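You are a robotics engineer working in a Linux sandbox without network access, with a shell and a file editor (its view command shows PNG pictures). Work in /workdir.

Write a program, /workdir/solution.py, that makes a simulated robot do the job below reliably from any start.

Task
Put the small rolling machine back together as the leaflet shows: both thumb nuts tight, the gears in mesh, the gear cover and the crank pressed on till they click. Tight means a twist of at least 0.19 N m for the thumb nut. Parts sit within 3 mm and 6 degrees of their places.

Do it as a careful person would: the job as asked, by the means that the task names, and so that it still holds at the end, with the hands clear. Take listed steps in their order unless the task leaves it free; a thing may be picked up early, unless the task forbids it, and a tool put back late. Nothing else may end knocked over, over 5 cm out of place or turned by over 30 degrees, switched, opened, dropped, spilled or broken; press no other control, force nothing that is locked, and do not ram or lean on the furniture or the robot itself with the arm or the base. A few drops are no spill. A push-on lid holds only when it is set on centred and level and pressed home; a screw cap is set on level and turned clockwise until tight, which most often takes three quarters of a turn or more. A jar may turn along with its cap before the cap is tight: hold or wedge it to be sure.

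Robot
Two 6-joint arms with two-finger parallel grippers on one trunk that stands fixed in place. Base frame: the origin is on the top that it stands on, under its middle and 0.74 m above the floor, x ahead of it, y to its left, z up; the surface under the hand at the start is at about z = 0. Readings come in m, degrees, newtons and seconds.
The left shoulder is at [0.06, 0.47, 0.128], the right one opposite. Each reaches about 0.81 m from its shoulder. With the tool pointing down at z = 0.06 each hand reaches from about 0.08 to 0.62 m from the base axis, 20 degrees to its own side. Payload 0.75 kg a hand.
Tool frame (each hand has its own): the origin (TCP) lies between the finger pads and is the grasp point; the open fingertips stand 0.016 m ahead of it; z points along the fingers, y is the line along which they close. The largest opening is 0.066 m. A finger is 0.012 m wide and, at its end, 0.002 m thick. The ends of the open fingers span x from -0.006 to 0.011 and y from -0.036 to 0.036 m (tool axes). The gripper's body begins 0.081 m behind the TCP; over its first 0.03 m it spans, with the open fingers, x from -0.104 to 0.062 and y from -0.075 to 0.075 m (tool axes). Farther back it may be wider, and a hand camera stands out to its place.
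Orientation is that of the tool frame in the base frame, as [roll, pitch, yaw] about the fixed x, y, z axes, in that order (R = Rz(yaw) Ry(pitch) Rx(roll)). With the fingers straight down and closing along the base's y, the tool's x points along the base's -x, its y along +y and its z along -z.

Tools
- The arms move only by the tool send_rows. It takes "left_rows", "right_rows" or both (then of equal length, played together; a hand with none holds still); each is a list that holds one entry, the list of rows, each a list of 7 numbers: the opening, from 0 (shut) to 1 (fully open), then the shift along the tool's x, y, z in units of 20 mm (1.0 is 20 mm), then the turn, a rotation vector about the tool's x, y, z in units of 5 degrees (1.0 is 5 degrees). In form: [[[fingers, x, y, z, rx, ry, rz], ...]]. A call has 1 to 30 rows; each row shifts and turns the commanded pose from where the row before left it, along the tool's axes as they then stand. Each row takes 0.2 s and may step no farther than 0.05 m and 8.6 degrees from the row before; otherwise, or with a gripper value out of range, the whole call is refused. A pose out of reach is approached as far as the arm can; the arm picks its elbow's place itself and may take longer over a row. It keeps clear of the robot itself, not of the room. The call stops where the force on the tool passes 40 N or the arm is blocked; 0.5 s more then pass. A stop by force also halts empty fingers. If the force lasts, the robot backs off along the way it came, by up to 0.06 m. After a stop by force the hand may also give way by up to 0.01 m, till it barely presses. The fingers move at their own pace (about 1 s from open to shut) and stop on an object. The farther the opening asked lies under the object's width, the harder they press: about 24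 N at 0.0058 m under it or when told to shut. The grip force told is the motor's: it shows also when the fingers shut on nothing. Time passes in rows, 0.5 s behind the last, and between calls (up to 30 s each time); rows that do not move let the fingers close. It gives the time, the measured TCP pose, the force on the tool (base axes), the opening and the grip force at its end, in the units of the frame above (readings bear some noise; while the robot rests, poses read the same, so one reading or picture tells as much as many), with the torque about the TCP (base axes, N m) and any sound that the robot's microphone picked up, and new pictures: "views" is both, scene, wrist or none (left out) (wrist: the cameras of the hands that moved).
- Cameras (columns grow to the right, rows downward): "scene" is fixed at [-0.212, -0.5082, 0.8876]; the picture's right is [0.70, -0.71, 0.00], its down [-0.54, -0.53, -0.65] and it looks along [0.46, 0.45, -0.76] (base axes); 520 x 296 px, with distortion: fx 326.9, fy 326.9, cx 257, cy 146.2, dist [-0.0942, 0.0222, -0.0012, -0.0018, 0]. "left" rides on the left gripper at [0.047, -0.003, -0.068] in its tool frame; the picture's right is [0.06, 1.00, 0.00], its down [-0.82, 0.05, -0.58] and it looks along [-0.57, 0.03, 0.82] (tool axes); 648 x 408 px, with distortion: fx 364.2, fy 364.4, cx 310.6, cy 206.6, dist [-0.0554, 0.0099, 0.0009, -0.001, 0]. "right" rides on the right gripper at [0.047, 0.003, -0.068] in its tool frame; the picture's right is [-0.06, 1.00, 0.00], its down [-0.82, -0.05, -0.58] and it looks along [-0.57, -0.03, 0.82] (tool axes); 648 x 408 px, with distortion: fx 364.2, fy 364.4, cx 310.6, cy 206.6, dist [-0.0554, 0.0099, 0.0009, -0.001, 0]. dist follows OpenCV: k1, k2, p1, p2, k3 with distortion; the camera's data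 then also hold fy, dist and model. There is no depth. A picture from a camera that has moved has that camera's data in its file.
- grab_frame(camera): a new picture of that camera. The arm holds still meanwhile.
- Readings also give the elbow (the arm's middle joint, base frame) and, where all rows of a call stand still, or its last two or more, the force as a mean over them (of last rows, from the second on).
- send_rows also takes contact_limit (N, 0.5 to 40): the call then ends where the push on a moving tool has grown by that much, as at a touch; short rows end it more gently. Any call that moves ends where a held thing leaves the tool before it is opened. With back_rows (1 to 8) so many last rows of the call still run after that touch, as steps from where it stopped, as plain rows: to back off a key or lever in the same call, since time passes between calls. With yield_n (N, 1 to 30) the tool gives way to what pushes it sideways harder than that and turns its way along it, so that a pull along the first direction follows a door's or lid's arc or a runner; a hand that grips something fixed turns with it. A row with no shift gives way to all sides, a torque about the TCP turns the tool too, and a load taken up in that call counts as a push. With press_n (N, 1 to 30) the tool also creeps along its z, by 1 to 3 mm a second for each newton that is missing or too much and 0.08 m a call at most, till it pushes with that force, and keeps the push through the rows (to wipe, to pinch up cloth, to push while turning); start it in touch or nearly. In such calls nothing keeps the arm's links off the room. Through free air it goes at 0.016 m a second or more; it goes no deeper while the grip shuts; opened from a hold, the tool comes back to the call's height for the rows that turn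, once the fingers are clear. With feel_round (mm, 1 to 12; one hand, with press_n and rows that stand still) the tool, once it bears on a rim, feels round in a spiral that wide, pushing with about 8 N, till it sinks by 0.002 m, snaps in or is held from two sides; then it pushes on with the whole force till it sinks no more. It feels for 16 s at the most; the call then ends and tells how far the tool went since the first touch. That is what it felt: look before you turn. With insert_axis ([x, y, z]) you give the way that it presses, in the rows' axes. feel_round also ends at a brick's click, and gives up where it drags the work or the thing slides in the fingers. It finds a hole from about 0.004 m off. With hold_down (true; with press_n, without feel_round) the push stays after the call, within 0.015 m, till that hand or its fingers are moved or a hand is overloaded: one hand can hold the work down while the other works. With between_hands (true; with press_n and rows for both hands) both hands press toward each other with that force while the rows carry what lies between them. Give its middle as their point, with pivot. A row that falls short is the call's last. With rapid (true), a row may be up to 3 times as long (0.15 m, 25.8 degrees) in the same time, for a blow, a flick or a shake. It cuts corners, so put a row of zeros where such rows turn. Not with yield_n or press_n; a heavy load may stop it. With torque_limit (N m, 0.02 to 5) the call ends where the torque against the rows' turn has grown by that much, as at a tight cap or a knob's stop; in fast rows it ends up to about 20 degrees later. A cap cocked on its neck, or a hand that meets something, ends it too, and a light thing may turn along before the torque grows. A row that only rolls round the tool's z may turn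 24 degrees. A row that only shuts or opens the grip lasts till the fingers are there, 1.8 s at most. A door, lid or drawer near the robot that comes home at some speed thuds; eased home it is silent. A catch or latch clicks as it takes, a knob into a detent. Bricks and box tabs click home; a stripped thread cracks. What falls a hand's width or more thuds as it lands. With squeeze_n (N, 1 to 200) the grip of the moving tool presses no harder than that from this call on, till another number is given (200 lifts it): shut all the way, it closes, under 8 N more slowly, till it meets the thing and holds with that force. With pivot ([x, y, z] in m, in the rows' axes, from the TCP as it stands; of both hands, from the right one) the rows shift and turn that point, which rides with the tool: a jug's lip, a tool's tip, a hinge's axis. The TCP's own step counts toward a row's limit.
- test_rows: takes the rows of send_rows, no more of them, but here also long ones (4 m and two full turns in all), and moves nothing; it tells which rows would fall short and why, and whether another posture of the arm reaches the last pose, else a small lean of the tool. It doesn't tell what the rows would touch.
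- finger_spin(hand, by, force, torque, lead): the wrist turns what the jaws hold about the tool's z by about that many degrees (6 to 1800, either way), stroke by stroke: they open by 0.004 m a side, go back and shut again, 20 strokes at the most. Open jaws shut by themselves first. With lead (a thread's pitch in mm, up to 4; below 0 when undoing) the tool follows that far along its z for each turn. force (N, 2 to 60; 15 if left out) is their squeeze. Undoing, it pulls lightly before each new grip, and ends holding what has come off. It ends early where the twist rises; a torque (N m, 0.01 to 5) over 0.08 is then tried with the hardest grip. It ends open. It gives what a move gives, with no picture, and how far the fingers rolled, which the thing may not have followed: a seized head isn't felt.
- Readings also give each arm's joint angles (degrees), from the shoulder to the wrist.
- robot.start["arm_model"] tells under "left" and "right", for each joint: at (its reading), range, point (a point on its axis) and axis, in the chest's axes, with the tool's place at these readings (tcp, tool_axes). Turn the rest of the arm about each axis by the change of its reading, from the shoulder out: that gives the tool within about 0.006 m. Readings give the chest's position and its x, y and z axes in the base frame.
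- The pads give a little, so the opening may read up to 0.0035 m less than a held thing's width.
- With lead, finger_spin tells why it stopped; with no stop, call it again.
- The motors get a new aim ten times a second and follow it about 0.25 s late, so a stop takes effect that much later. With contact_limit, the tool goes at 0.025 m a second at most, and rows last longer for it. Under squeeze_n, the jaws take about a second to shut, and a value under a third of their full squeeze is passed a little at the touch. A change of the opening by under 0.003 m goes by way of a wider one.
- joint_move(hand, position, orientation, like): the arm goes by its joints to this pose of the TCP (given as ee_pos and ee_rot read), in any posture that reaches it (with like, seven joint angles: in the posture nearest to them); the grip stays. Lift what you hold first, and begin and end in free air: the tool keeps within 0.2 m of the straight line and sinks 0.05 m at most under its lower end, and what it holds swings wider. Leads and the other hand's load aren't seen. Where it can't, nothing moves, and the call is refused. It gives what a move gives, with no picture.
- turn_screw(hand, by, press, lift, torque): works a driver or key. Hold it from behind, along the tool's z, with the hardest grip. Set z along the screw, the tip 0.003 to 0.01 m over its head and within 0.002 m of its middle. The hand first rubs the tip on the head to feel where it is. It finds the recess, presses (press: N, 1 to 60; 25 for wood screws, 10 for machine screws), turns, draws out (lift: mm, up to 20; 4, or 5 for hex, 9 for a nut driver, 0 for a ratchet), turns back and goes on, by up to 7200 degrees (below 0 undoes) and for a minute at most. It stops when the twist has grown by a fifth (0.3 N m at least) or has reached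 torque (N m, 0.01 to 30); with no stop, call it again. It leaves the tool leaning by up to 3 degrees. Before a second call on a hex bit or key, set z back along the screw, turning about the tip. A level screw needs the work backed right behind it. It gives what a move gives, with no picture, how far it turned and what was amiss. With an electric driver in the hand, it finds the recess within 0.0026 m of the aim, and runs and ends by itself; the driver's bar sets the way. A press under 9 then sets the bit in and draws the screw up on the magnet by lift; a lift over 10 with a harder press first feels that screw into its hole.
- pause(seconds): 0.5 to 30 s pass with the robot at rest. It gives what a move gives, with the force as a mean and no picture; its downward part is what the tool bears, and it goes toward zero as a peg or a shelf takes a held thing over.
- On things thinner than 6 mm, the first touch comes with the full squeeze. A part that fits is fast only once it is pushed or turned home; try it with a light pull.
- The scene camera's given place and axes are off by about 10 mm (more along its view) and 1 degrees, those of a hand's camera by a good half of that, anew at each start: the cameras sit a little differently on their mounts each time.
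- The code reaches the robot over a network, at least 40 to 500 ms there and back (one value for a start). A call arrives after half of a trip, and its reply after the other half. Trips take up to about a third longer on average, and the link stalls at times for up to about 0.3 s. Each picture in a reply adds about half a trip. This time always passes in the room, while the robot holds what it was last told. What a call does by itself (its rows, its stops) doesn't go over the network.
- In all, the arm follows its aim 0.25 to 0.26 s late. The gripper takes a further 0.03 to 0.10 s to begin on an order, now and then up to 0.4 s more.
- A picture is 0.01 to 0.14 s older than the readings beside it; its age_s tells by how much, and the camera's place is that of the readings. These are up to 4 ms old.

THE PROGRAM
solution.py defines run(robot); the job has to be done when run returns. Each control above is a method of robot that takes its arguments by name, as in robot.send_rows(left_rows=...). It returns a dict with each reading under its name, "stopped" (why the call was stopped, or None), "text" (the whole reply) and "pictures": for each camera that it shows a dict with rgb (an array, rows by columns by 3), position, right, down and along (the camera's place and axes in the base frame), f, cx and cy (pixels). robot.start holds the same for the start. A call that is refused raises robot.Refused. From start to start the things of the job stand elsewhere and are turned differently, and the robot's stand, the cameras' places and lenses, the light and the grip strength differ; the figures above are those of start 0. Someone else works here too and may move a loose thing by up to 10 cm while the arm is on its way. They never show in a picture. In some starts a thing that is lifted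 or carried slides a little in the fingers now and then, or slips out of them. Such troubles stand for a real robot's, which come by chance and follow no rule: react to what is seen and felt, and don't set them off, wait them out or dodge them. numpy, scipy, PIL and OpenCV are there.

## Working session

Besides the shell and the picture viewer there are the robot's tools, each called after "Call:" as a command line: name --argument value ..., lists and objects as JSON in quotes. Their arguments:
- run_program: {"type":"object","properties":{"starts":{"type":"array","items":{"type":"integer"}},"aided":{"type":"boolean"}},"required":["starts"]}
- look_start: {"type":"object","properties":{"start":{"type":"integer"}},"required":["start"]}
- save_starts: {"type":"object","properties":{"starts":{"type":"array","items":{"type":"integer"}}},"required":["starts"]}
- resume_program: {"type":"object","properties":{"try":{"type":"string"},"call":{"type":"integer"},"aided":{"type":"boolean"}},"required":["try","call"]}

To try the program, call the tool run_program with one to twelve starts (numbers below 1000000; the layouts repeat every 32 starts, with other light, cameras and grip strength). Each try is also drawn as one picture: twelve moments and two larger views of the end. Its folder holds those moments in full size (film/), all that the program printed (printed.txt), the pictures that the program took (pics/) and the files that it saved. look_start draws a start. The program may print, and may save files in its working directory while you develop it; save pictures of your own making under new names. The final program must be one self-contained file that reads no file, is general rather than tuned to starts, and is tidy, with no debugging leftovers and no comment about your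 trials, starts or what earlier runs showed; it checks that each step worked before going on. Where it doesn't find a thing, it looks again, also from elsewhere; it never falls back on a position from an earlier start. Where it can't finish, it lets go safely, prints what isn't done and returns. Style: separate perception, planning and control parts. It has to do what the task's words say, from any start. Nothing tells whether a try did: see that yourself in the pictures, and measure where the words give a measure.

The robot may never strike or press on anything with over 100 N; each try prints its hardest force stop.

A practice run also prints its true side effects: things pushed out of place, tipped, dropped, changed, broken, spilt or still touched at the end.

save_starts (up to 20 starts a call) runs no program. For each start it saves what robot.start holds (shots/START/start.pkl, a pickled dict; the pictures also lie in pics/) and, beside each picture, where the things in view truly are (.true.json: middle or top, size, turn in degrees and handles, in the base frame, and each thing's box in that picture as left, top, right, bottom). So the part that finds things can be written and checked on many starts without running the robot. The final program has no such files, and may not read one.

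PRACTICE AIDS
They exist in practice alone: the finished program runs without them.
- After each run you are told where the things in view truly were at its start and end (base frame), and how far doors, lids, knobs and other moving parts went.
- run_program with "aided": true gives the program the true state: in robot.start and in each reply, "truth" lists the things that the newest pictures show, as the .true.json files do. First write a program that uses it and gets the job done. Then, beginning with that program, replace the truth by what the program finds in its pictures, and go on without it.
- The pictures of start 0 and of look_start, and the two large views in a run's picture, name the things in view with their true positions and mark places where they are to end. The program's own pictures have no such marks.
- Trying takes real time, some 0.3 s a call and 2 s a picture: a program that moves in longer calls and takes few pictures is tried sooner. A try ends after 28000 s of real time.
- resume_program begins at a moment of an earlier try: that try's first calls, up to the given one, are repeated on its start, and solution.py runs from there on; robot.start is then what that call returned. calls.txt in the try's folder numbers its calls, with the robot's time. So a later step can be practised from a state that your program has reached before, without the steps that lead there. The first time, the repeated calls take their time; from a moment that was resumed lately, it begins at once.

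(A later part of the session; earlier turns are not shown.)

```bash
cd /workdir; wc -l src/*.py x/*.py tools/*.py
```

```text
   192 src/a_base.py
   188 src/b_shapes.py
   152 src/c_kit.py
   307 src/d_vision.py
   238 src/e_scan.py
    27 src/f_bench.py
   194 src/g_plan.py
   161 src/h_grasp.py
   182 src/i_arm.py
   246 src/j_crew.py
   156 src/k_fetch.py
   244 src/l_fit.py
   132 src/m_job.py
    48 x/dev.py
    22 x/e1.py
    16 x/e10.py
    12 x/e11.py
    27 x/e12.py
     8 x/e13.py
    14 x/e2.py
    21 x/e3.py
    20 x/e4.py
    23 x/e5.py
    11 x/e6.py
    24 x/e7.py
    18 x/e8.py
     9 x/e9.py
   107 x/lab.py
    31 x/pk.py
     6 tools/build.py
    45 tools/core.py
    10 tools/crops.py
    29 tools/d1.py
    17 tools/d2.py
     7 tools/d3.py
    31 tools/feas.py
    60 tools/fingers.py
     9 tools/fits.py
    74 tools/hous.py
    35 tools/kin.py
    14 tools/lay.py
    22 tools/layplot.py
    53 tools/ld.py
    11 tools/mont.py
    18 tools/moved.py
    11 tools/plot.py
     4 tools/sl.py
    23 tools/sm.py
     5 tools/sub.py
    17 tools/t_cal.py
    17 tools/t_crank.py
    19 tools/t_free.py
    11 tools/t_insp.py
     9 tools/t_r2.py
    12 tools/t_rough.py
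    36 tools/t_scan.py
    22 tools/t_search.py
     9 tools/t_track.py
    18 tools/wip.py
    43 tools/xlib.py
  3527 total
```

```bash
cd /workdir; cat src/a_base.py src/b_shapes.py src/c_kit.py
```

```text
"""Put the small rolling machine together.

The file has four parts: geometry and the models of robot and kit, perception,
planning, and control with the steps of the leaflet.  Lengths are in metres,
angles in radians, and poses are 4 x 4 matrices.
"""
import copy
import itertools
from dataclasses import dataclass
from functools import cached_property, lru_cache

import cv2
import numpy as np
from scipy.spatial import cKDTree
from scipy.spatial.transform import Rotation

MM = 1e-3
DEG = np.pi / 180
X, Y, Z = np.eye(3)


class Trouble(Exception):
    """A step did not work out."""


# ---------------------------------------------------------------------------
# Geometry
# ---------------------------------------------------------------------------

def rot(vector):
    return cv2.Rodrigues(np.asarray(vector, float))[0]


def rotvec(R):
    return Rotation.from_matrix(R).as_rotvec()


def pose(R=np.eye(3), p=(0, 0, 0)):
    T = np.eye(4)
    T[:3, :3] = R
    T[:3, 3] = p
    return T


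def shift(x=0.0, y=0.0, z=0.0):
    return pose(p=(x, y, z))


def upright(p, yaw=0.0):
    return pose(rot(yaw * Z), p)


def twist(x):
    return pose(rot(x[3:6]), x[:3])


def untwist(T):
    return np.r_[T[:3, 3], rotvec(T[:3, :3])]


def inv(T):
    return pose(T[:3, :3].T, -T[:3, :3].T @ T[:3, 3])


def apply(T, points):
    return np.asarray(points) @ T[:3, :3].T + T[:3, 3]


def norm(v):
    return np.linalg.norm(v, axis=-1)


def unit(v):
    return v / (norm(v)[..., None] + 1e-12)


def wrap(angle, period=2 * np.pi):
    return (angle + period / 2) % period - period / 2


def yaw_of(T):
    return np.arctan2(T[1, 0] - T[0, 1], T[0, 0] + T[1, 1])


def lean_of(T):
    return np.arccos(np.clip(T[2, 2], -1, 1))


def yaw_to(v):
    return np.arctan2(v[1], v[0])


def blend(A, B, t):
    """The pose a fraction t of the way from A to B."""
    R = A[:3, :3] @ rot(t * rotvec(A[:3, :3].T @ B[:3, :3]))
    return pose(R, A[:3, 3] + t * (B[:3, 3] - A[:3, 3]))


def level_fit(model, seen):
    """The pose on the table that best carries points in x and y onto others."""
    a, b = (points @ [1, 1j] for points in (model, seen))
    turn = np.angle(np.vdot(a - a.mean(), b - b.mean()))
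    origin = b.mean() - np.exp(1j * turn) * a.mean()
    return upright((origin.real, origin.imag, 0), turn)


def sigmas(*values):
    """Three lengths in mm and three angles in degrees, as a twist."""
    return np.array(values, float) * np.repeat([MM, DEG], 3)


# ---------------------------------------------------------------------------
# The arm's kinematics
# ---------------------------------------------------------------------------

class Chain:
    """One arm: the pose that its joints read, and the pose that it truly has."""

    ELBOW = np.array([0.0594, 0.0, 0.3])
    FOREARM = 0.3
    HAND = 0.1995
    LOW = np.array([-150, -70, 24, -120, 12, -168]) * DEG
    HIGH = np.array([150, 66, 168, 120, 121, 168]) * DEG

    def __init__(self, side, shoulder):
        self.sign = 1 if side == "left" else -1
        self.shoulder = np.array(shoulder, float)
        self.offsets = np.zeros(6)
        self.sag = np.zeros(3)

    def links(self, q):
        """The tool's pose, and the axis of each joint with a point on it."""
        s = self.sign
        waist = rot(-s * q[0] * Z)
        upper = waist @ rot(q[1] * Y)
        fore = upper @ rot(q[2] * Y)
        roll = fore @ rot(-s * q[3] * Z)
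        hand = roll @ rot(q[4] * Y) @ rot(-s * q[5] * Z)
        elbow = self.shoulder + upper @ self.ELBOW
        wrist = elbow + self.FOREARM * fore[:, 2]
        axes = np.array([-s * Z, waist[:, 1], waist[:, 1], -s * fore[:, 2], roll[:, 1], -s * hand[:, 2]])
        points = np.array([self.shoulder, self.shoulder, elbow, wrist, wrist, wrist])
        return pose(hand, wrist + self.HAND * hand[:, 2]), axes, points

    def forward(self, q):
        return self.links(q)[0]

    def inverse(self, T):
        """Joints for a pose, elbow up and wrist bent down; None beyond the arm's length."""
        s = self.sign
        w = T[:3, 3] - self.HAND * T[:3, 2] - self.shoulder
        upper, far = norm(self.ELBOW), norm(w)
        if not 0.05 < far < upper + self.FOREARM:
            return None
        knee = np.arctan2(self.ELBOW[0], self.ELBOW[2])
        inner = np.arccos((upper ** 2 + far ** 2 - self.FOREARM ** 2) / (2 * upper * far))
        bend = np.arccos((far ** 2 - upper ** 2 - self.FOREARM ** 2) / (2 * upper * self.FOREARM))
        heading = np.arctan2(w[1], w[0])
        lift = np.arctan2(norm(w[:2]), w[2]) - inner - knee
        M = (rot(heading * Z) @ rot((lift + bend + knee) * Y)).T @ T[:3, :3]
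        return np.array([-s * heading, lift, bend + knee, -s * np.arctan2(M[1, 2], M[0, 2]),
                         np.arccos(np.clip(M[2, 2], -1, 1)), -s * np.arctan2(M[2, 1], -M[2, 0])])

    def jacobian(self, q, point=None):
        T, axes, points = self.links(q)
        point = T[:3, 3] if point is None else point
        return np.vstack([np.cross(axes, point - points).T, axes.T])

    @staticmethod
    def levers(q):
        """How far out the upper arm, the forearm and the hand point."""
        upper, fore = np.sin(q[1] + 0.2), np.sin(q[1] + q[2])
        return upper, fore, fore * np.cos(q[4]) + np.cos(q[1] + q[2]) * np.sin(q[4]) * np.cos(q[3])

    def slack(self, q, offsets=None, sag=None):
        """How far each joint truly stands from its reading."""
        slack = np.array(self.offsets if offsets is None else offsets)
        sag = self.sag if sag is None else sag
        upper, fore, hand = self.levers(q)
        slack[[1, 2, 4]] += sag * [upper + 0.6 * fore, fore - 1, hand]
        return slack

    def true_pose(self, q):
        return self.forward(q + self.slack(q))

    def joints_for(self, T):
        """The readings at which the tool truly has this pose; None if out of reach."""
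        true = self.inverse(T)
        if true is None:
            return None
        q = true - self.slack(true - self.offsets)
        return q if np.all(q > self.LOW) and np.all(q < self.HIGH) else None


# ---------------------------------------------------------------------------
# Shapes: what a thing looks like, and the room that it takes
# ---------------------------------------------------------------------------

class Shape:
    """Edges for the camera and solids for hiding and collisions; built in mm.

    An edge's sign is 1 where it is darker on its inner side, -1 where it is
    brighter there, and 0 where that depends on the background.  Turns about z
    by the period change nothing; a round thing has the period 0.
    """

    def __init__(self, name, pitch=1.5, period=2 * np.pi):
        self.name, self.pitch, self.period = name, pitch, period
        self.points, self.tangents, self.signs = np.zeros((0, 3)), np.zeros((0, 3)), np.zeros(0)
        self.flanks, self.cylinders, self.boxes = [], [], []

    def _add(self, points, tangents, sign):
        self.points = np.vstack([self.points, points * MM])
        self.tangents = np.vstack([self.tangents, tangents])
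        self.signs = np.r_[self.signs, np.broadcast_to(sign, len(points))]
        return self

    def line(self, a, b, sign=0, pitch=None):
        a, b = np.array(a, float), np.array(b, float)
        n = max(1, int(norm(b - a) / (pitch or self.pitch)) - 1)
        t = np.arange(1, n + 1)[:, None] / (n + 1)
        return self._add(a + t * (b - a), np.tile(unit(b - a), (n, 1)), sign)

    def frame(self, hx, hy, z, x=0, sign=0, pitch=None):
        corners = [(x - hx, -hy, z), (x + hx, -hy, z), (x + hx, hy, z), (x - hx, hy, z)]
        for a, b in zip(corners, corners[1:] + corners[:1]):
            self.line(a, b, sign, pitch)
        return self

    def ring(self, r, z, x=0, sign=0):
        a = np.linspace(0, 2 * np.pi, max(16, int(2 * np.pi * r / self.pitch)), endpoint=False)
        c, s = np.cos(a), np.sin(a)
        return self._add(np.c_[x + r * c, r * s, z + 0 * a], np.c_[-s, c, 0 * a], sign)

    def flank(self, r, z0, z1, x=0, pitch=None):
        """The two lines along which a cylinder stands out from its background."""
        n = max(2, int((z1 - z0) / (pitch or self.pitch)))
        self.flanks.append((x * MM, r * MM, (z0 + (np.arange(n) + 0.5) * (z1 - z0) / n) * MM))
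        return self

    def cylinder(self, r, z0, z1, x=0):
        self.cylinders.append(np.array([x, r, z0, z1]) * MM)
        return self

    def box(self, hx, hy, z0, z1, x=0, y=0):
        self.boxes.append(np.array([[x - hx, y - hy, z0], [x + hx, y + hy, z1]]) * MM)
        return self

    def join(self, other, x, z, edges=True):
        """Take in another shape that stands at x and z."""
        offset = np.array([x, 0, z]) * MM
        self.cylinders += [c + offset[[0, 1, 2, 2]] for c in other.cylinders]
        self.boxes += [b + offset for b in other.boxes]
        if edges:
            self.flanks += [(fx + offset[0], r, heights + offset[2]) for fx, r, heights in other.flanks]
            self._add((other.points + offset) / MM, other.tangents, other.signs)
        return self

    def edges(self, eye):
        """Points, tangents and signs of the edges as seen from a place in the shape's frame."""
        points, tangents, signs = [self.points], [self.tangents], [self.signs]
        for x, r, heights in self.flanks:
            to_eye = eye[:2] - [x, 0]
            if norm(to_eye) < 1.3 * r:
                continue
            for side in (-1, 1):
                a = np.arctan2(to_eye[1], to_eye[0]) + side * np.arccos(r / norm(to_eye))
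                points.append(np.c_[x + r * np.cos(a) + 0 * heights, r * np.sin(a) + 0 * heights, heights])
                tangents.append(np.tile(Z, (len(heights), 1)))
                signs.append(0 * heights)
        return np.vstack(points), np.vstack(tangents), np.concatenate(signs)

    def hides(self, points, eye, grow):
        """Which points the solids, grown by so much, hide from the eye."""
        ray = eye - points
        ray[np.abs(ray) < 1e-9] = 1e-9
        hidden = np.zeros(len(points), bool)
        for low, high in self.boxes:
            t0, t1 = (low - grow - points) / ray, (high + grow - points) / ray
            enter, leave = np.minimum(t0, t1).max(1), np.maximum(t0, t1).min(1)
            hidden |= np.maximum(enter, 0) < np.minimum(leave, 1)
        for x, r, z0, z1 in self.cylinders:
            p, d = points[:, :2] - [x, 0], ray[:, :2]
            dd = (d * d).sum(1)
            middle = -(p * d).sum(1) / dd
            half = np.sqrt(np.maximum(middle ** 2 - ((p * p).sum(1) - (r + grow) ** 2) / dd, 0))
            t0, t1 = (z0 - grow - points[:, 2]) / ray[:, 2], (z1 + grow - points[:, 2]) / ray[:, 2]
            enter = np.maximum(middle - half, np.minimum(t0, t1))
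            leave = np.minimum(middle + half, np.maximum(t0, t1))
            hidden |= np.maximum(enter, 0) < np.minimum(leave, 1)
        return hidden

    def distance(self, points):
        """How far points are from the solids; below 0 inside."""
        gaps = []
        if self.boxes:
            low, high = np.array(self.boxes).transpose(1, 0, 2)[:, :, None]
            gaps.append(np.maximum(low - points, points - high))
        for x, r, z0, z1 in self.cylinders:
            side = np.hypot(points[:, 0] - x, points[:, 1]) - r
            gaps.append(np.c_[side, np.minimum(side, 0), np.maximum(z0 - points[:, 2], points[:, 2] - z1)][None])
        gaps = np.concatenate(gaps)
        outside = np.maximum(gaps, 0)
        return (np.sqrt(np.einsum("snk,snk->sn", outside, outside)) + np.minimum(gaps.max(2), 0)).min(0)

    @cached_property
    def solid_corners(self):
        a = np.arange(24) * np.pi / 6
        drums = [np.c_[x + r * np.cos(a), r * np.sin(a), np.repeat(ends, 12)] for x, r, *ends in self.cylinders]
        return drums + [np.array(list(itertools.product(*box.T))) for box in self.boxes]

    @cached_property
    def corners(self):
        return np.vstack(self.solid_corners)

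    @cached_property
    def bounds(self):
        return np.array([self.corners.min(0), self.corners.max(0)])

    @cached_property
    def skin(self):
        """Points all over the solids."""
        def steps(a, b, pitch):
            return np.linspace(a, b, int((b - a) / pitch) + 2)
        points = []
        for low, high in self.boxes:
            pitch = max(6 * MM, norm(high - low) / 18)
            grid = np.array(list(itertools.product(*(steps(a, b, pitch) for a, b in zip(low, high)))))
            points.append(grid[np.any(np.isclose(grid, low) | np.isclose(grid, high), 1)])
        for x, r, z0, z1 in self.cylinders:
            pitch = max(6 * MM, r / 2)
            a, z = (v.ravel() for v in np.meshgrid(steps(0, 2 * np.pi, pitch / r)[1:], steps(z0, z1, pitch)))
            points += [np.c_[x + r * np.cos(a), r * np.sin(a), z], [[x, 0, z1]]]
        return np.vstack(points)


@dataclass(eq=False)
class Thing:
    shape: Shape
    pose: np.ndarray

    @property
    def middle(self):
        return apply(self.pose, self.shape.bounds.mean(0))

    @property
    def skin(self):
        return apply(self.pose, self.shape.skin)

    def distance(self, points):
        return self.shape.distance(apply(inv(self.pose), np.atleast_2d(points)))

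    def hides(self, points, eye):
        return self.shape.hides(apply(inv(self.pose), points), apply(inv(self.pose), eye), 0.6 * MM)


@lru_cache(None)
def hand_shape(gap, sweep=0):
    """The room that a hand takes with its fingers so many mm apart and opening by so many more, in the tool's frame."""
    shape = Shape("hand")
    slices = [(16, 12, -2, 9.5, 3.5), (12, 7, -4, 10.5, 5.5), (7, 0, -7, 12, 8.5), (0, -8, -10, 14, 11.5),
              (-8, -16, -13, 16, 15), (-16, -24, -16, 18, 18.5), (-24, -34, -20, 22, 23), (-34, -76, -27, 30, 27)]
    for front, back, x0, x1, thick in slices:
        inner, outer = gap / 2 + (16 - front) * 0.1, (gap + sweep) / 2 + thick
        for side in (-1, 1):
            shape.box((x1 - x0) / 2, (outer - inner) / 2, back, front, (x0 + x1) / 2, side * (outer + inner) / 2)
    rail, camera, motor = (20, 77, -102, -73), (24, 14, -98, -64, 44), (62, 33, -138, -96, -46)
    return shape.box(*rail).box(34, 55, -102, -83, -4).box(*camera).box(*motor).cylinder(42, -225, -130)


def finger_shape(opening):
    """The outlines that the fingers show to their own camera, in the tool's frame."""
    shape = Shape("fingers", 1.2)
    for side in (1, -1):
        def at(x, y, z):
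            return x, side * (y + opening / MM / 2), z
        shape.line(at(-1.2, 0, 16), at(6.5, 0, 16), -side, 1.0)
        shape.line(at(-1.2, 0, 16), at(-25.5, 6.7, -50.3), side, 2.2)
        shape.line(at(8.92, 2.13, 15), at(12.0, 8.87, -0.4), -side, 1.0)
    return shape


# The kit, in mm.  Each part has its origin in its lowest face and z up; the
# machine's frame is that of the housing, with x toward the long roller.
DECK, ROD_TOP, PLATE_SEAT = 26, 156, 136
ROD_X, SLOT_X, ROLLER_X = 54, 32, 13
STUB, BARREL_TOP = 11, 120.5
TOOTH = 36 * DEG


def housing_shape():
    shape = Shape("end housing", 2.0).frame(66, 33, DECK, pitch=4).box(66, 33, 0, DECK)
    shape.ring(6.45, DECK, ROLLER_X, 1).ring(4.4, DECK, -ROLLER_X, 1)
    for side in (-1, 1):
        shape.frame(3.4, 10.45, DECK, side * SLOT_X, 1, 3).cylinder(3, DECK, ROD_TOP, side * ROD_X)
        shape.flank(2.95, DECK + 8, 138, side * ROD_X, 5).ring(2.5, ROD_TOP, side * ROD_X)
    return shape


def roller_shape(name, length):
    shape = Shape(name, period=0).cylinder(4, 0, length - 1.5).cylinder(12.5, STUB + 0.5, BARREL_TOP - 0.5)
    shape.ring(12.05, BARREL_TOP).ring(12.5, STUB + 0.5).flank(12.5, STUB + 3, BARREL_TOP - 2, pitch=4)
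    return shape.ring(2.5, length).flank(4, BARREL_TOP + 2, length - 2, pitch=2)


def wiper_shape():
    shape = Shape("blue wiper", period=np.pi).box(2.55, 10.05, 0, 120).frame(2.55, 10.05, 120).frame(2.55, 10.05, 0)
    for x, y in itertools.product((-2.55, 2.55), (-10.05, 10.05)):
        shape.line((x, y, 0), (x, y, 120), pitch=4)
    return shape


def plate_shape():
    shape = Shape("side plate", period=np.pi).box(66, 27, 0, 6).frame(66, 27, 6, pitch=3.5)
    for side in (-1, 1):
        shape.ring(7.4, 6, side * ROLLER_X).ring(3.6, 6, side * ROD_X)
    return shape


def gear_shape():
    shape = Shape("brass gear", 1.1, TOOTH).ring(4.4, 10, sign=1).cylinder(14.5, 0, 10)
    for k, side in itertools.product(range(10), (-1, 1)):
        a, b, c = np.array([[9.7, side * 1.7, 10], [12.5, side * 1.62, 10], [15, side * 0.8, 10]]) @ rot(-k * TOOTH * Z)
        shape.line(a, b, pitch=0.9).line(b, c, pitch=0.8)
    return shape


def cover_shape():
    shape = Shape("gear cover", 1.3, np.pi).box(34, 21, 0, 26).frame(34, 21, 26, pitch=2.5)
    return shape.ring(4.8, 26, ROLLER_X, 1).ring(4.8, 26, -ROLLER_X, 1)


def crank_shape():
    shape = Shape("crank", 1.3).cylinder(8.4, 0, 18).ring(8.6, 18).flank(8.35, 2, 16)
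    shape.cylinder(8.7, 4, 35, 65).ring(8.7, 34.3, 65).flank(8.85, 12, 32, 65, 2).box(32, 6.5, 0, 4, 40)
    return shape.line((9, 6.55, 4), (56, 6.55, 4), pitch=2).line((9, -6.55, 4), (56, -6.55, 4), pitch=2)


HOUSING, WIPER, PLATE = housing_shape(), wiper_shape(), plate_shape()
GEAR, COVER, CRANK = gear_shape(), cover_shape(), crank_shape()
LONG_ROLLER, SHORT_ROLLER = roller_shape("long roller", 168), roller_shape("short roller", 152)
TUBE = Shape("spacer tube", 1.2, 0).cylinder(6.4, 0, 110).ring(6.45, 110).ring(3.64, 110, sign=1).ring(6.5, 0)
TUBE.flank(6.5, 2, 108, pitch=4)
BUSH = Shape("nylon bush", 1.3, 0).cylinder(10.4, 6.2, 14).cylinder(7, 0, 6.2).ring(10.43, 14).ring(10.43, 6.25)
BUSH.ring(4.35, 14, sign=1)
NUT = Shape("thumb nut", 1.3, 0).cylinder(12.6, 7.4, 16.6).cylinder(7, 0, 7.4).ring(12.44, 17).ring(12.74, 7.4)
NUT.ring(3.54, 17, sign=1)

# The tall parts wait in a rack, the others on the table or on a low rest.
RACKED = [(LONG_ROLLER, (-60, 35, 9)), (SHORT_ROLLER, (0, 35, 9)), (TUBE, (60, 35, 20)),
          (WIPER, (-60, -35, 6)), (WIPER, (0, -35, 6)), (TUBE, (60, -35, 20))]
LOOSE = {HOUSING: 1, PLATE: 1, COVER: 1, CRANK: 1, GEAR: 2, BUSH: 2, NUT: 2}
PLATE_REST = 12 * MM
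REST = Shape("rest").box(6, 40, 0, 11, 34).box(6, 40, 0, 11, -34)
RACK = Shape("rack").box(90, 65, 0, 20).box(3, 3, 20, 40, 60, 35).box(3, 3, 20, 40, 60, -35)
MAST = Shape("mast").cylinder(48, 0, 110).cylinder(40, 110, 450, -25)
FOOT = Shape("foot of an arm").cylinder(105, 0, 22).cylinder(65, 22, 55)
ARM_LINK = Shape("link of an arm").cylinder(55, -30, 330)
ARM_HAND = Shape("other hand").box(105, 90, -215, -60, -15).box(45, 75, -60, 25)
LEAFLET_HEIGHT, LEAFLET_LEAN = 0.265, 0.44


@dataclass(frozen=True)
class Handling:
    """How a part is gripped; lengths in mm."""
    width: float             # between the fingers
    tips: float              # height of the fingertips on the part
    turns: tuple = ()        # the tool's yaws on the part; any if none is given
    lift: float = 30         # straight up from where it waits


def is_tall(shape):
    return shape.bounds[1, 2] > 0.1


HALF_TURN = (0, np.pi)
HANDLING = {
    LONG_ROLLER: Handling(25, 97), SHORT_ROLLER: Handling(25, 97), WIPER: Handling(20, 96, HALF_TURN),
    TUBE: Handling(12, 86, lift=36), PLATE: Handling(54, -5, HALF_TURN), BUSH: Handling(20, 7.7),
    NUT: Handling(24, 8.5), GEAR: Handling(28.5, 2.3, tuple(np.arange(10) * TOOTH)),
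    COVER: Handling(42, 9, HALF_TURN), CRANK: Handling(16.8, 4, HALF_TURN),
}


@dataclass(frozen=True)
class Step:
    """Where a part goes in the machine; the heights are those of its foot, in mm."""
    shape: Shape
    x: float
    gates: tuple             # where it has to find its way onto or into something
    seat: float              # where it ends

    @property
    def rest(self):
        """Where it comes to rest when it is set on; a nut then stands on its thread."""
        return self.seat + THREAD * (self.shape is NUT)

    def place(self, yaw=0.0):
        """The part's pose in the machine when it has been set on."""
        return upright((self.x * MM, 0, self.rest * MM), yaw)

    @property
    def rise(self):
        """From there up to where it is free of the machine, in m."""
        return (max(self.gates[0], LONG_TOP * (self.shape is COVER)) + 8 - self.rest) * MM


LONG_TOP, SHORT_TOP, ROD_LEDGE, PLATE_TOP, GEAR_TOP, THREAD = 183, 167, 140, 142, 160, 7
STEPS = [
    Step(LONG_ROLLER, ROLLER_X, (DECK,), DECK - STUB), Step(SHORT_ROLLER, -ROLLER_X, (DECK,), DECK - STUB),
    Step(WIPER, SLOT_X, (DECK,), 14), Step(WIPER, -SLOT_X, (DECK,), 14),
    Step(TUBE, ROD_X, (ROD_TOP, ROD_LEDGE), DECK), Step(TUBE, -ROD_X, (ROD_TOP, ROD_LEDGE), DECK),
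    Step(PLATE, 0, (LONG_TOP, SHORT_TOP, ROD_TOP, ROD_LEDGE), PLATE_SEAT),
    Step(BUSH, ROLLER_X, (LONG_TOP, PLATE_TOP), PLATE_SEAT), Step(BUSH, -ROLLER_X, (SHORT_TOP, PLATE_TOP), PLATE_SEAT),
    Step(NUT, ROD_X, (ROD_TOP,), PLATE_TOP), Step(NUT, -ROD_X, (ROD_TOP,), PLATE_TOP),
    Step(GEAR, ROLLER_X, (LONG_TOP,), 150), Step(GEAR, -ROLLER_X, (SHORT_TOP, GEAR_TOP), 150),
    Step(COVER, 0, (GEAR_TOP,), PLATE_TOP), Step(CRANK, ROLLER_X, (LONG_TOP,), 168),
]


@lru_cache(None)
def machine_shape(done, without=None):
    """The machine after so many steps, if need be without the part of one of them."""
    shape = Shape("machine").join(HOUSING, 0, 0, done < 7)
    for step in STEPS[:done]:
        if step is not without:
            shape.join(step.shape, step.x, step.seat, done >= 7 and step.shape not in (GEAR, WIPER, TUBE))
    for side in (-1, 1):
        shape.flank(2.9, 143, ROD_TOP - 1, side * ROD_X, 2)
        if done >= 7:
            shape.ring(2.5, ROD_TOP, side * ROD_X)
    return shape
```

```bash
cd /workdir; cat src/d_vision.py src/f_bench.py
```

```text
# ---------------------------------------------------------------------------
# Perception: fitting a shape to a picture
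# ---------------------------------------------------------------------------

LINEAR = ((np.arange(256) / 255) ** 2.2).astype(np.float32)


def sample(image, pixels):
    pixels = np.ascontiguousarray(pixels, np.float32)
    return cv2.remap(image, pixels, None, cv2.INTER_LINEAR, borderMode=cv2.BORDER_REPLICATE)


def edge_channels(gx, gy, weight):
    """Edge directions from colour gradients: two channels regardless of sign, two with it."""
    def total(image):
        return image[..., 0] + image[..., 1] + image[..., 2]
    xx, yy = total(gx * gx), total(gy * gy)
    plain, signed = weight / (xx + yy + 20.0 ** 2), weight / np.sqrt(3 * (xx + yy + 40.0 ** 2))
    return np.dstack([(xx - yy) * plain, 2 * total(gx * gy) * plain, total(gx) * signed, total(gy) * signed])


class Picture:
    """A picture in linear light with its lens, and where the camera stood."""

    def __init__(self, data):
        self.rgb = np.asarray(data["rgb"], np.uint8)
        light = cv2.GaussianBlur(LINEAR[self.rgb], (0, 0), 0.6)
        self.light = light * np.float32(0.25 / max(np.percentile(light[::4, ::4, 1], 65), 0.01))
        self.size = np.array(self.rgb.shape[1::-1])
        self.focal = np.array([data["f"], data.get("fy", data["f"])])
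        self.centre = np.array([data["cx"], data["cy"]])
        self.lens = np.array(data.get("dist", np.zeros(5)), float)
        u, _, v = np.linalg.svd(np.c_[data["right"], data["down"], data["along"]])
        self.pose = pose(u @ v, data["position"])
        self.free = np.zeros(self.rgb.shape[:2], np.float32)
        self.free[3:-3, 3:-3] = 1
        self.joints = None

    def project(self, points):
        """Pixels of points in the camera's frame."""
        depth = np.maximum(points[..., 2], 0.004)
        x, y = points[..., 0] / depth, points[..., 1] / depth
        r = np.minimum(x * x + y * y, 2)
        k1, k2, p1, p2, k3 = self.lens
        bent = np.stack([x * k + 2 * p1 * x * y + p2 * (r + 2 * x * x),
                         y * k + 2 * p2 * x * y + p1 * (r + 2 * y * y)], -1)
        return bent * self.focal + self.centre

    def pixels(self, points):
        """Pixels of points in the base frame."""
        return self.project(apply(inv(self.pose), points))

    def shows(self, points):
        local = apply(inv(self.pose), np.atleast_2d(points))
        return (sample(self.free, self.project(local)[None])[0] > 0.99) & (local[:, 2] > 0.5 * norm(local))

    def mask_fingers(self, mount, opening):
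        outline = np.array([[30, 70, -36], [30, 14, -36], [15.9, 17.4, -20], [8.9, 2.1, 15.5], [8.7, 0, 16],
                            [-1.2, 0, 16], [-25.5, 6.7, -50.3]]) * MM + opening / 2 * Y
        covered = np.zeros(self.free.shape, np.uint8)
        for side in (1, -1):
            pixels = self.project(apply(inv(mount), outline * [1, side, 1]))
            border = self.centre[0] + side * 2000
            polygon = np.vstack([pixels, [[pixels[-1, 0], 900], [border, 900], [border, pixels[0, 1]]]])
            cv2.fillPoly(covered, [np.clip(polygon, -3000, 3000).astype(np.int32)], 1)
        self.free[cv2.dilate(covered, np.ones((7, 7), np.uint8)) > 0] = 0

    @cached_property
    def colours(self):
        """Where the picture shows bare wood, blue and black."""
        red, green, blue = cv2.split(cv2.GaussianBlur(self.light, (0, 0), 1.0) + 1e-3)
        red, blue = np.log(red / green), np.log(blue / green)
        masks = {"wood": (blue > -1.7) & (blue < -0.4) & (red > -0.25) & (red < 0.5) & (green > 0.03),
                 "blue": (blue > 0.45) & (blue - red > 1.0), "black": (green < 0.07) & (blue > -0.7) & (blue < 0.45)}
        return {name: mask & (self.free > 0) for name, mask in masks.items()}

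    def colour_at(self, colour, points):
        """For a sheet of points: 1 where they look like this, and 1 where they are in view."""
        local = apply(inv(self.pose), points).astype(np.float32)
        pixels, ahead = self.project(local), local[..., 2] > 0.5 * norm(local)
        return sample(np.float32(self.colours[colour]), pixels) * ahead, sample(self.free, pixels) * ahead

    @lru_cache(6)
    def edge_map(self, blur):
        if blur:
            return cv2.GaussianBlur(self.edge_map(0), (0, 0), blur) * np.float32(np.hypot(1, blur / 1.5))
        tone = np.sqrt(self.light) * 255
        return edge_channels(cv2.Sobel(tone, -1, 1, 0) / 4, cv2.Sobel(tone, -1, 0, 1) / 4, self.free)

    def find_edges(self, pixels, normals, signs, reach):
        """How far along its normal each pixel is from the likeliest edge, and that edge's strength."""
        half = np.ceil(reach.max()) + 2
        steps = np.arange(-half - 1, half + 1.1, 0.5)
        along = normals[:, ::-1] * [1, -1]
        line = pixels[:, None] + steps[None, :, None] * normals[:, None]
        light = sum(sample(self.light, line + k * along[:, None]) for k in (-1, 0, 1)) / 3
        tone = np.sqrt(light) * 255
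        change, steps = tone[:, 4:] - tone[:, :-4], steps[2:-2]
        strength = norm(change) * (change.sum(2) * signs[:, None] >= 0)
        peaks = np.zeros_like(strength)
        peaks[:, 1:-1] = strength[:, 1:-1] * (strength[:, 1:-1] >= np.maximum(strength[:, :-2], strength[:, 2:]))
        liking = np.minimum(peaks, 50 + 0.1 * peaks) * np.exp(-(steps / reach[:, None]) ** 2)
        liking *= np.abs(steps) <= reach[:, None] + 0.25
        rows, best = np.arange(len(pixels)), liking.argmax(1)
        slope = norm(light[:, 4:] - light[:, :-4])
        near = np.clip(best[:, None] + np.arange(-2, 3), 1, len(steps) - 2)
        top = near[rows, slope[rows[:, None], near].argmax(1)]
        a, b, c = slope[rows, top - 1], slope[rows, top], slope[rows, top + 1]
        offset = steps[top] + 0.5 * np.clip(0.5 * (a - c) / np.minimum(a - 2 * b + c, -1e-9), -1, 1)
        return offset, peaks[rows, best] * (liking[rows, best] > 0)


@dataclass
class Fit:
    pose: np.ndarray        # of the thing, in the base frame
    information: np.ndarray  # what the edges tell of a twist in the thing's frame
    spread: np.ndarray      # root of the twist's covariance afterwards
    support: float          # share of the edge points in view that lie on an edge
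    count: int              # edge points in view
    evidence: float = 0.0   # length of outline that lies on an edge, less the length that does not


def spread_about(pivot, *values):
    """Root of a twist's covariance: so many mm along, and degrees about, axes through a pivot."""
    T = pivot if np.ndim(pivot) == 2 else pose(p=pivot)
    R, p = T[:3, :3], T[:3, 3]
    return np.block([[R, np.cross(p, R.T).T], [np.zeros((3, 3)), R]]) * sigmas(*values)


def visible_edges(picture, shape, T, others):
    eye = picture.pose[:3, 3]
    own_eye = apply(inv(T), eye)
    points, tangents, signs = shape.edges(own_eye)
    seen = ~shape.hides(points, own_eye, -0.35 * MM)
    for other in others:
        seen &= ~other.hides(apply(T, points), eye)
    return points[seen], tangents[seen], signs[seen]


def linearise(picture, T, points, tangents):
    """Pixels, edge normals, and how a twist of the thing moves each pixel along its normal."""
    to_camera = inv(picture.pose) @ T
    pixels = picture.project(apply(to_camera, points))
    moves = np.stack([picture.project(apply(to_camera, points + 1e-5 * e)) - pixels for e in (X, Y, Z)], 1) / 1e-5
    along = unit(np.einsum("nk,nkc->nc", tangents, moves))
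    normals = along[:, ::-1] * [-1, 1]
    slopes = np.einsum("nkc,nc->nk", moves, normals)
    return pixels, normals, np.hstack([slopes, np.cross(points, slopes)])


def search(picture, shape, T, spread, others):
    """The best pose within the spread, by annealing a cloud of poses on the edge map."""
    rng = np.random.default_rng(0)
    points, tangents, signs = visible_edges(picture, shape, T, others)
    near = norm((picture.pixels(apply(T, points)) - picture.centre) / picture.size) < 0.8
    chosen = rng.permutation(np.flatnonzero(near))[:220]
    if len(chosen) < 8:
        return np.zeros(spread.shape[1])
    points, tangents, signs = points[chosen], tangents[chosen], signs[chosen]
    _, normals, J = linearise(picture, T, points, tangents)
    J = J @ spread
    wobble = np.sqrt(np.mean((J * J).sum(1)))
    if wobble < 0.7:
        return np.zeros(spread.shape[1])
    nx, ny = normals.T
    plain = signs == 0
    wanted = np.c_[(nx * nx - ny * ny) * plain, 2 * nx * ny * plain, nx * signs, ny * signs].astype(np.float32)
    to_camera = inv(picture.pose) @ T

    def scores(cloud, blur):
        twists = cloud @ spread.T
        R = (to_camera[:3, :3] @ Rotation.from_rotvec(twists[:, 3:]).as_matrix()).astype(np.float32)
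        moved = points.astype(np.float32) @ R.transpose(0, 2, 1)
        moved += apply(to_camera, twists[:, :3])[:, None].astype(np.float32)
        found = np.einsum("snc,nc->sn", sample(picture.edge_map(blur), picture.project(moved)), wanted)
        return np.minimum(found, 0.9).mean(1) - 0.003 * (cloud * cloud).sum(1)

    blurs = [b for b in (8, 4, 2) if b < wobble / 2] + [1, 1]
    cloud = rng.normal(size=(3000 if wobble > 4 else 800, spread.shape[1])) * 1.2
    cloud[0] = 0
    for blur in blurs:
        root = np.linalg.cholesky(np.linalg.inv(np.eye(J.shape[1]) + J.T @ J / len(J) / (0.6 * blur) ** 2))
        for keep in (40, 15):
            elite = cloud[np.argsort(-scores(cloud, blur))[:keep]]
            cloud = np.vstack([elite, np.repeat(elite, 400 // keep, 0)])
            cloud[keep:] += rng.normal(size=cloud[keep:].shape) @ root.T * rng.uniform(0.2, 1, (len(cloud) - keep, 1))
    return cloud[np.argmax(scores(cloud, 1))]


def locate(picture, shape, guess, spread, others=()):
    """Fit a shape to a picture, from a guess of its pose and the spread of that guess."""
    k = spread.shape[1]
    z = search(picture, shape, guess, spread, others)
    for reach in (3.0, 2.0, 1.5, 1.5):
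        T = guess @ twist(spread @ z)
        points, tangents, signs = visible_edges(picture, shape, T, others)
        seen = picture.shows(apply(T, points)) if len(points) else np.zeros(0, bool)
        if seen.sum() < 8:
            return Fit(guess, np.zeros((6, 6)), spread, 0.0, int(seen.sum()))
        pixels, normals, J = linearise(picture, T, points[seen], tangents[seen])
        offset, strength = picture.find_edges(pixels, normals, signs[seen], np.full(len(pixels), reach))
        share = np.clip(cKDTree(pixels).query(pixels, 2)[0][:, 1] / 1.5, 0.05, 1)
        trust = share * strength ** 2 / (strength ** 2 + 14.0 ** 2) / 0.45 ** 2
        A, step = J @ spread, np.zeros(k)
        for _ in range(5):
            miss = offset - A @ step
            weight = trust / (1 + (miss / (0.35 * reach)) ** 2) ** 2
            H = A.T @ (A * weight[:, None]) + np.eye(k)
            step = np.linalg.solve(H, A.T @ (weight * offset) - z)
        z = z + step
    hits = (np.abs(miss) < 0.9) * np.minimum(strength / 16, 1)
    after = spread @ np.linalg.cholesky(np.linalg.inv(H))
    return Fit(guess @ twist(spread @ z), J.T @ (J * weight[:, None]), after, share @ hits / share.sum(), len(pixels),
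               share @ (1.5 * hits - 0.5))


def track(picture, shape, guess, tight, wide, others=()):
    """Fit a shape that has most likely stayed where it was, but may have moved."""
    best = locate(picture, shape, guess, tight, others)
    for _ in range(3):
        moved = locate(picture, shape, best.pose, wide, others)
        if moved.evidence < best.evidence + 0.08 * abs(best.evidence) + 3:
            break
        best = moved
    return best


def doubt_left(picture, thing, spread, point, others):
    """How far sideways a point of a thing would still be in doubt after a fit, and from how many edge points."""
    points, tangents, _ = visible_edges(picture, thing.shape, thing.pose, others)
    seen = picture.shows(apply(thing.pose, points)) if len(points) else []
    if np.sum(seen) >= 8:
        A = linearise(picture, thing.pose, points[seen], tangents[seen])[2] @ spread / 1.5
        spread = spread @ np.linalg.cholesky(np.linalg.inv(A.T @ A + np.eye(A.shape[1])))
    return np.linalg.norm((spread[:3].T + np.cross(spread[3:].T, point))[:, :2]), np.sum(seen)


# ---------------------------------------------------------------------------
# Perception: calibrating a hand's camera and its arm
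# ---------------------------------------------------------------------------

def fit_mount(shots, mount):
    """How the camera sits on the hand, from (picture, opening) pairs that show the fingers."""
    tool = inv(mount)
    spread = spread_about(mount, 5, 5, 7, 0.5, 0.5, 0.5)
    support = []
    for picture, opening in shots:
        picture.pose = np.eye(4)
        fit = locate(picture, finger_shape(opening), tool, spread)
        support.append(fit.support)
        if fit.support > 0.7:
            tool, spread = fit.pose, fit.spread
    if max(support) <= 0.7:
        raise Trouble("the hand's camera does not show its fingers")
    return inv(tool)


class Calibration:
    """Joint offsets, sag and camera mount of an arm, from views of one thing on the table."""

    PRIOR = np.r_[np.array([1.5, 0.35, 0.35, 3, 3, 4, 0.2, 0.2, 0.3]) * DEG,
                  sigmas(0.5, 0.15, 0.4, 0.1, 0.3, 0.2), sigmas(30, 30, 0.3, 0.02, 0.02, 10)]
    SCATTER = np.diag(sigmas(0.25, 0.25, 0.25, 0.06, 0.06, 0.06) ** 2)

    def __init__(self, chain, mount, landmark):
        self.chain, self.first_mount, self.first_landmark = chain, mount, landmark
        self.x = np.r_[chain.offsets, chain.sag, np.zeros(12)]
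        self.root = np.diag(self.PRIOR)
        self.views = []

    def mount(self, x=None):
        return twist((self.x if x is None else x)[9:15]) @ self.first_mount

    def landmark(self, x=None):
        return self.first_landmark @ twist((self.x if x is None else x)[15:])

    def seen_from(self, q, x):
        return inv(self.chain.forward(q + self.chain.slack(q, x[:6], x[6:9])) @ self.mount(x)) @ self.landmark(x)

    def miss(self, q, seen, x):
        D = inv(seen) @ self.seen_from(q, x)
        return np.r_[D[:3, 3], rotvec(D[:3, :3])]

    def slopes(self, q, seen):
        here = self.miss(q, seen, self.x)
        return np.array([self.miss(q, seen, self.x + e) - here for e in 1e-6 * np.eye(len(self.x))]).T / 1e-6

    def spread(self, q):
        """How far off the landmark may appear from these joints."""
        A = self.slopes(q, self.seen_from(q, self.x)) @ self.root
        return np.linalg.cholesky(2 * A @ A.T + 9 * self.SCATTER)

    def add(self, q, seen, information):
        covariance = np.linalg.inv(information + np.eye(6)) + self.SCATTER
        self.views.append((q, seen, np.linalg.inv(np.linalg.cholesky(covariance))))
        for _ in range(4):
            H, b = np.diag(self.PRIOR ** -2), self.x / self.PRIOR ** 2
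            for joints, found, whiten in self.views:
                r, A = whiten @ self.miss(joints, found, self.x), whiten @ self.slopes(joints, found)
                weight = 1 / (1 + r @ r / 30) if len(self.views) > 3 else 1
                H, b = H + weight * A.T @ A, b + weight * A.T @ r
            self.x = self.x - np.linalg.solve(H, b)
        self.root = np.linalg.cholesky(np.linalg.inv(H))
        self.chain.offsets, self.chain.sag = self.x[:6], self.x[6:9]


class Bench:
    """What is known of the table and the things on it."""

    FOG = 0.185

    def __init__(self, shoulders):
        self.fixtures = [Thing(MAST, np.eye(4))] + [Thing(FOOT, shift(x, y)) for x, y, _ in shoulders]
        self.parts, self.machine, self.rack = [], None, None
        self.table = TableMap()
        self.floor = self.FOG
        self.read_map()

    def read_map(self):
        self.table.clear(self.things())
        self.wall, self.clutter = self.table.wall(), self.table.obstacles()

    def things(self, *skip):
        return [thing for thing in self.fixtures + self.parts + [self.machine, self.rack] if thing and thing not in skip]

    def near(self, thing):
        """The things that may hide this one."""
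        return [other for other in self.things(thing) if other.distance(thing.middle) < 0.15]

    def points(self, *skip):
        return np.vstack([self.clutter] + [thing.skin for thing in self.things(*skip)])
```

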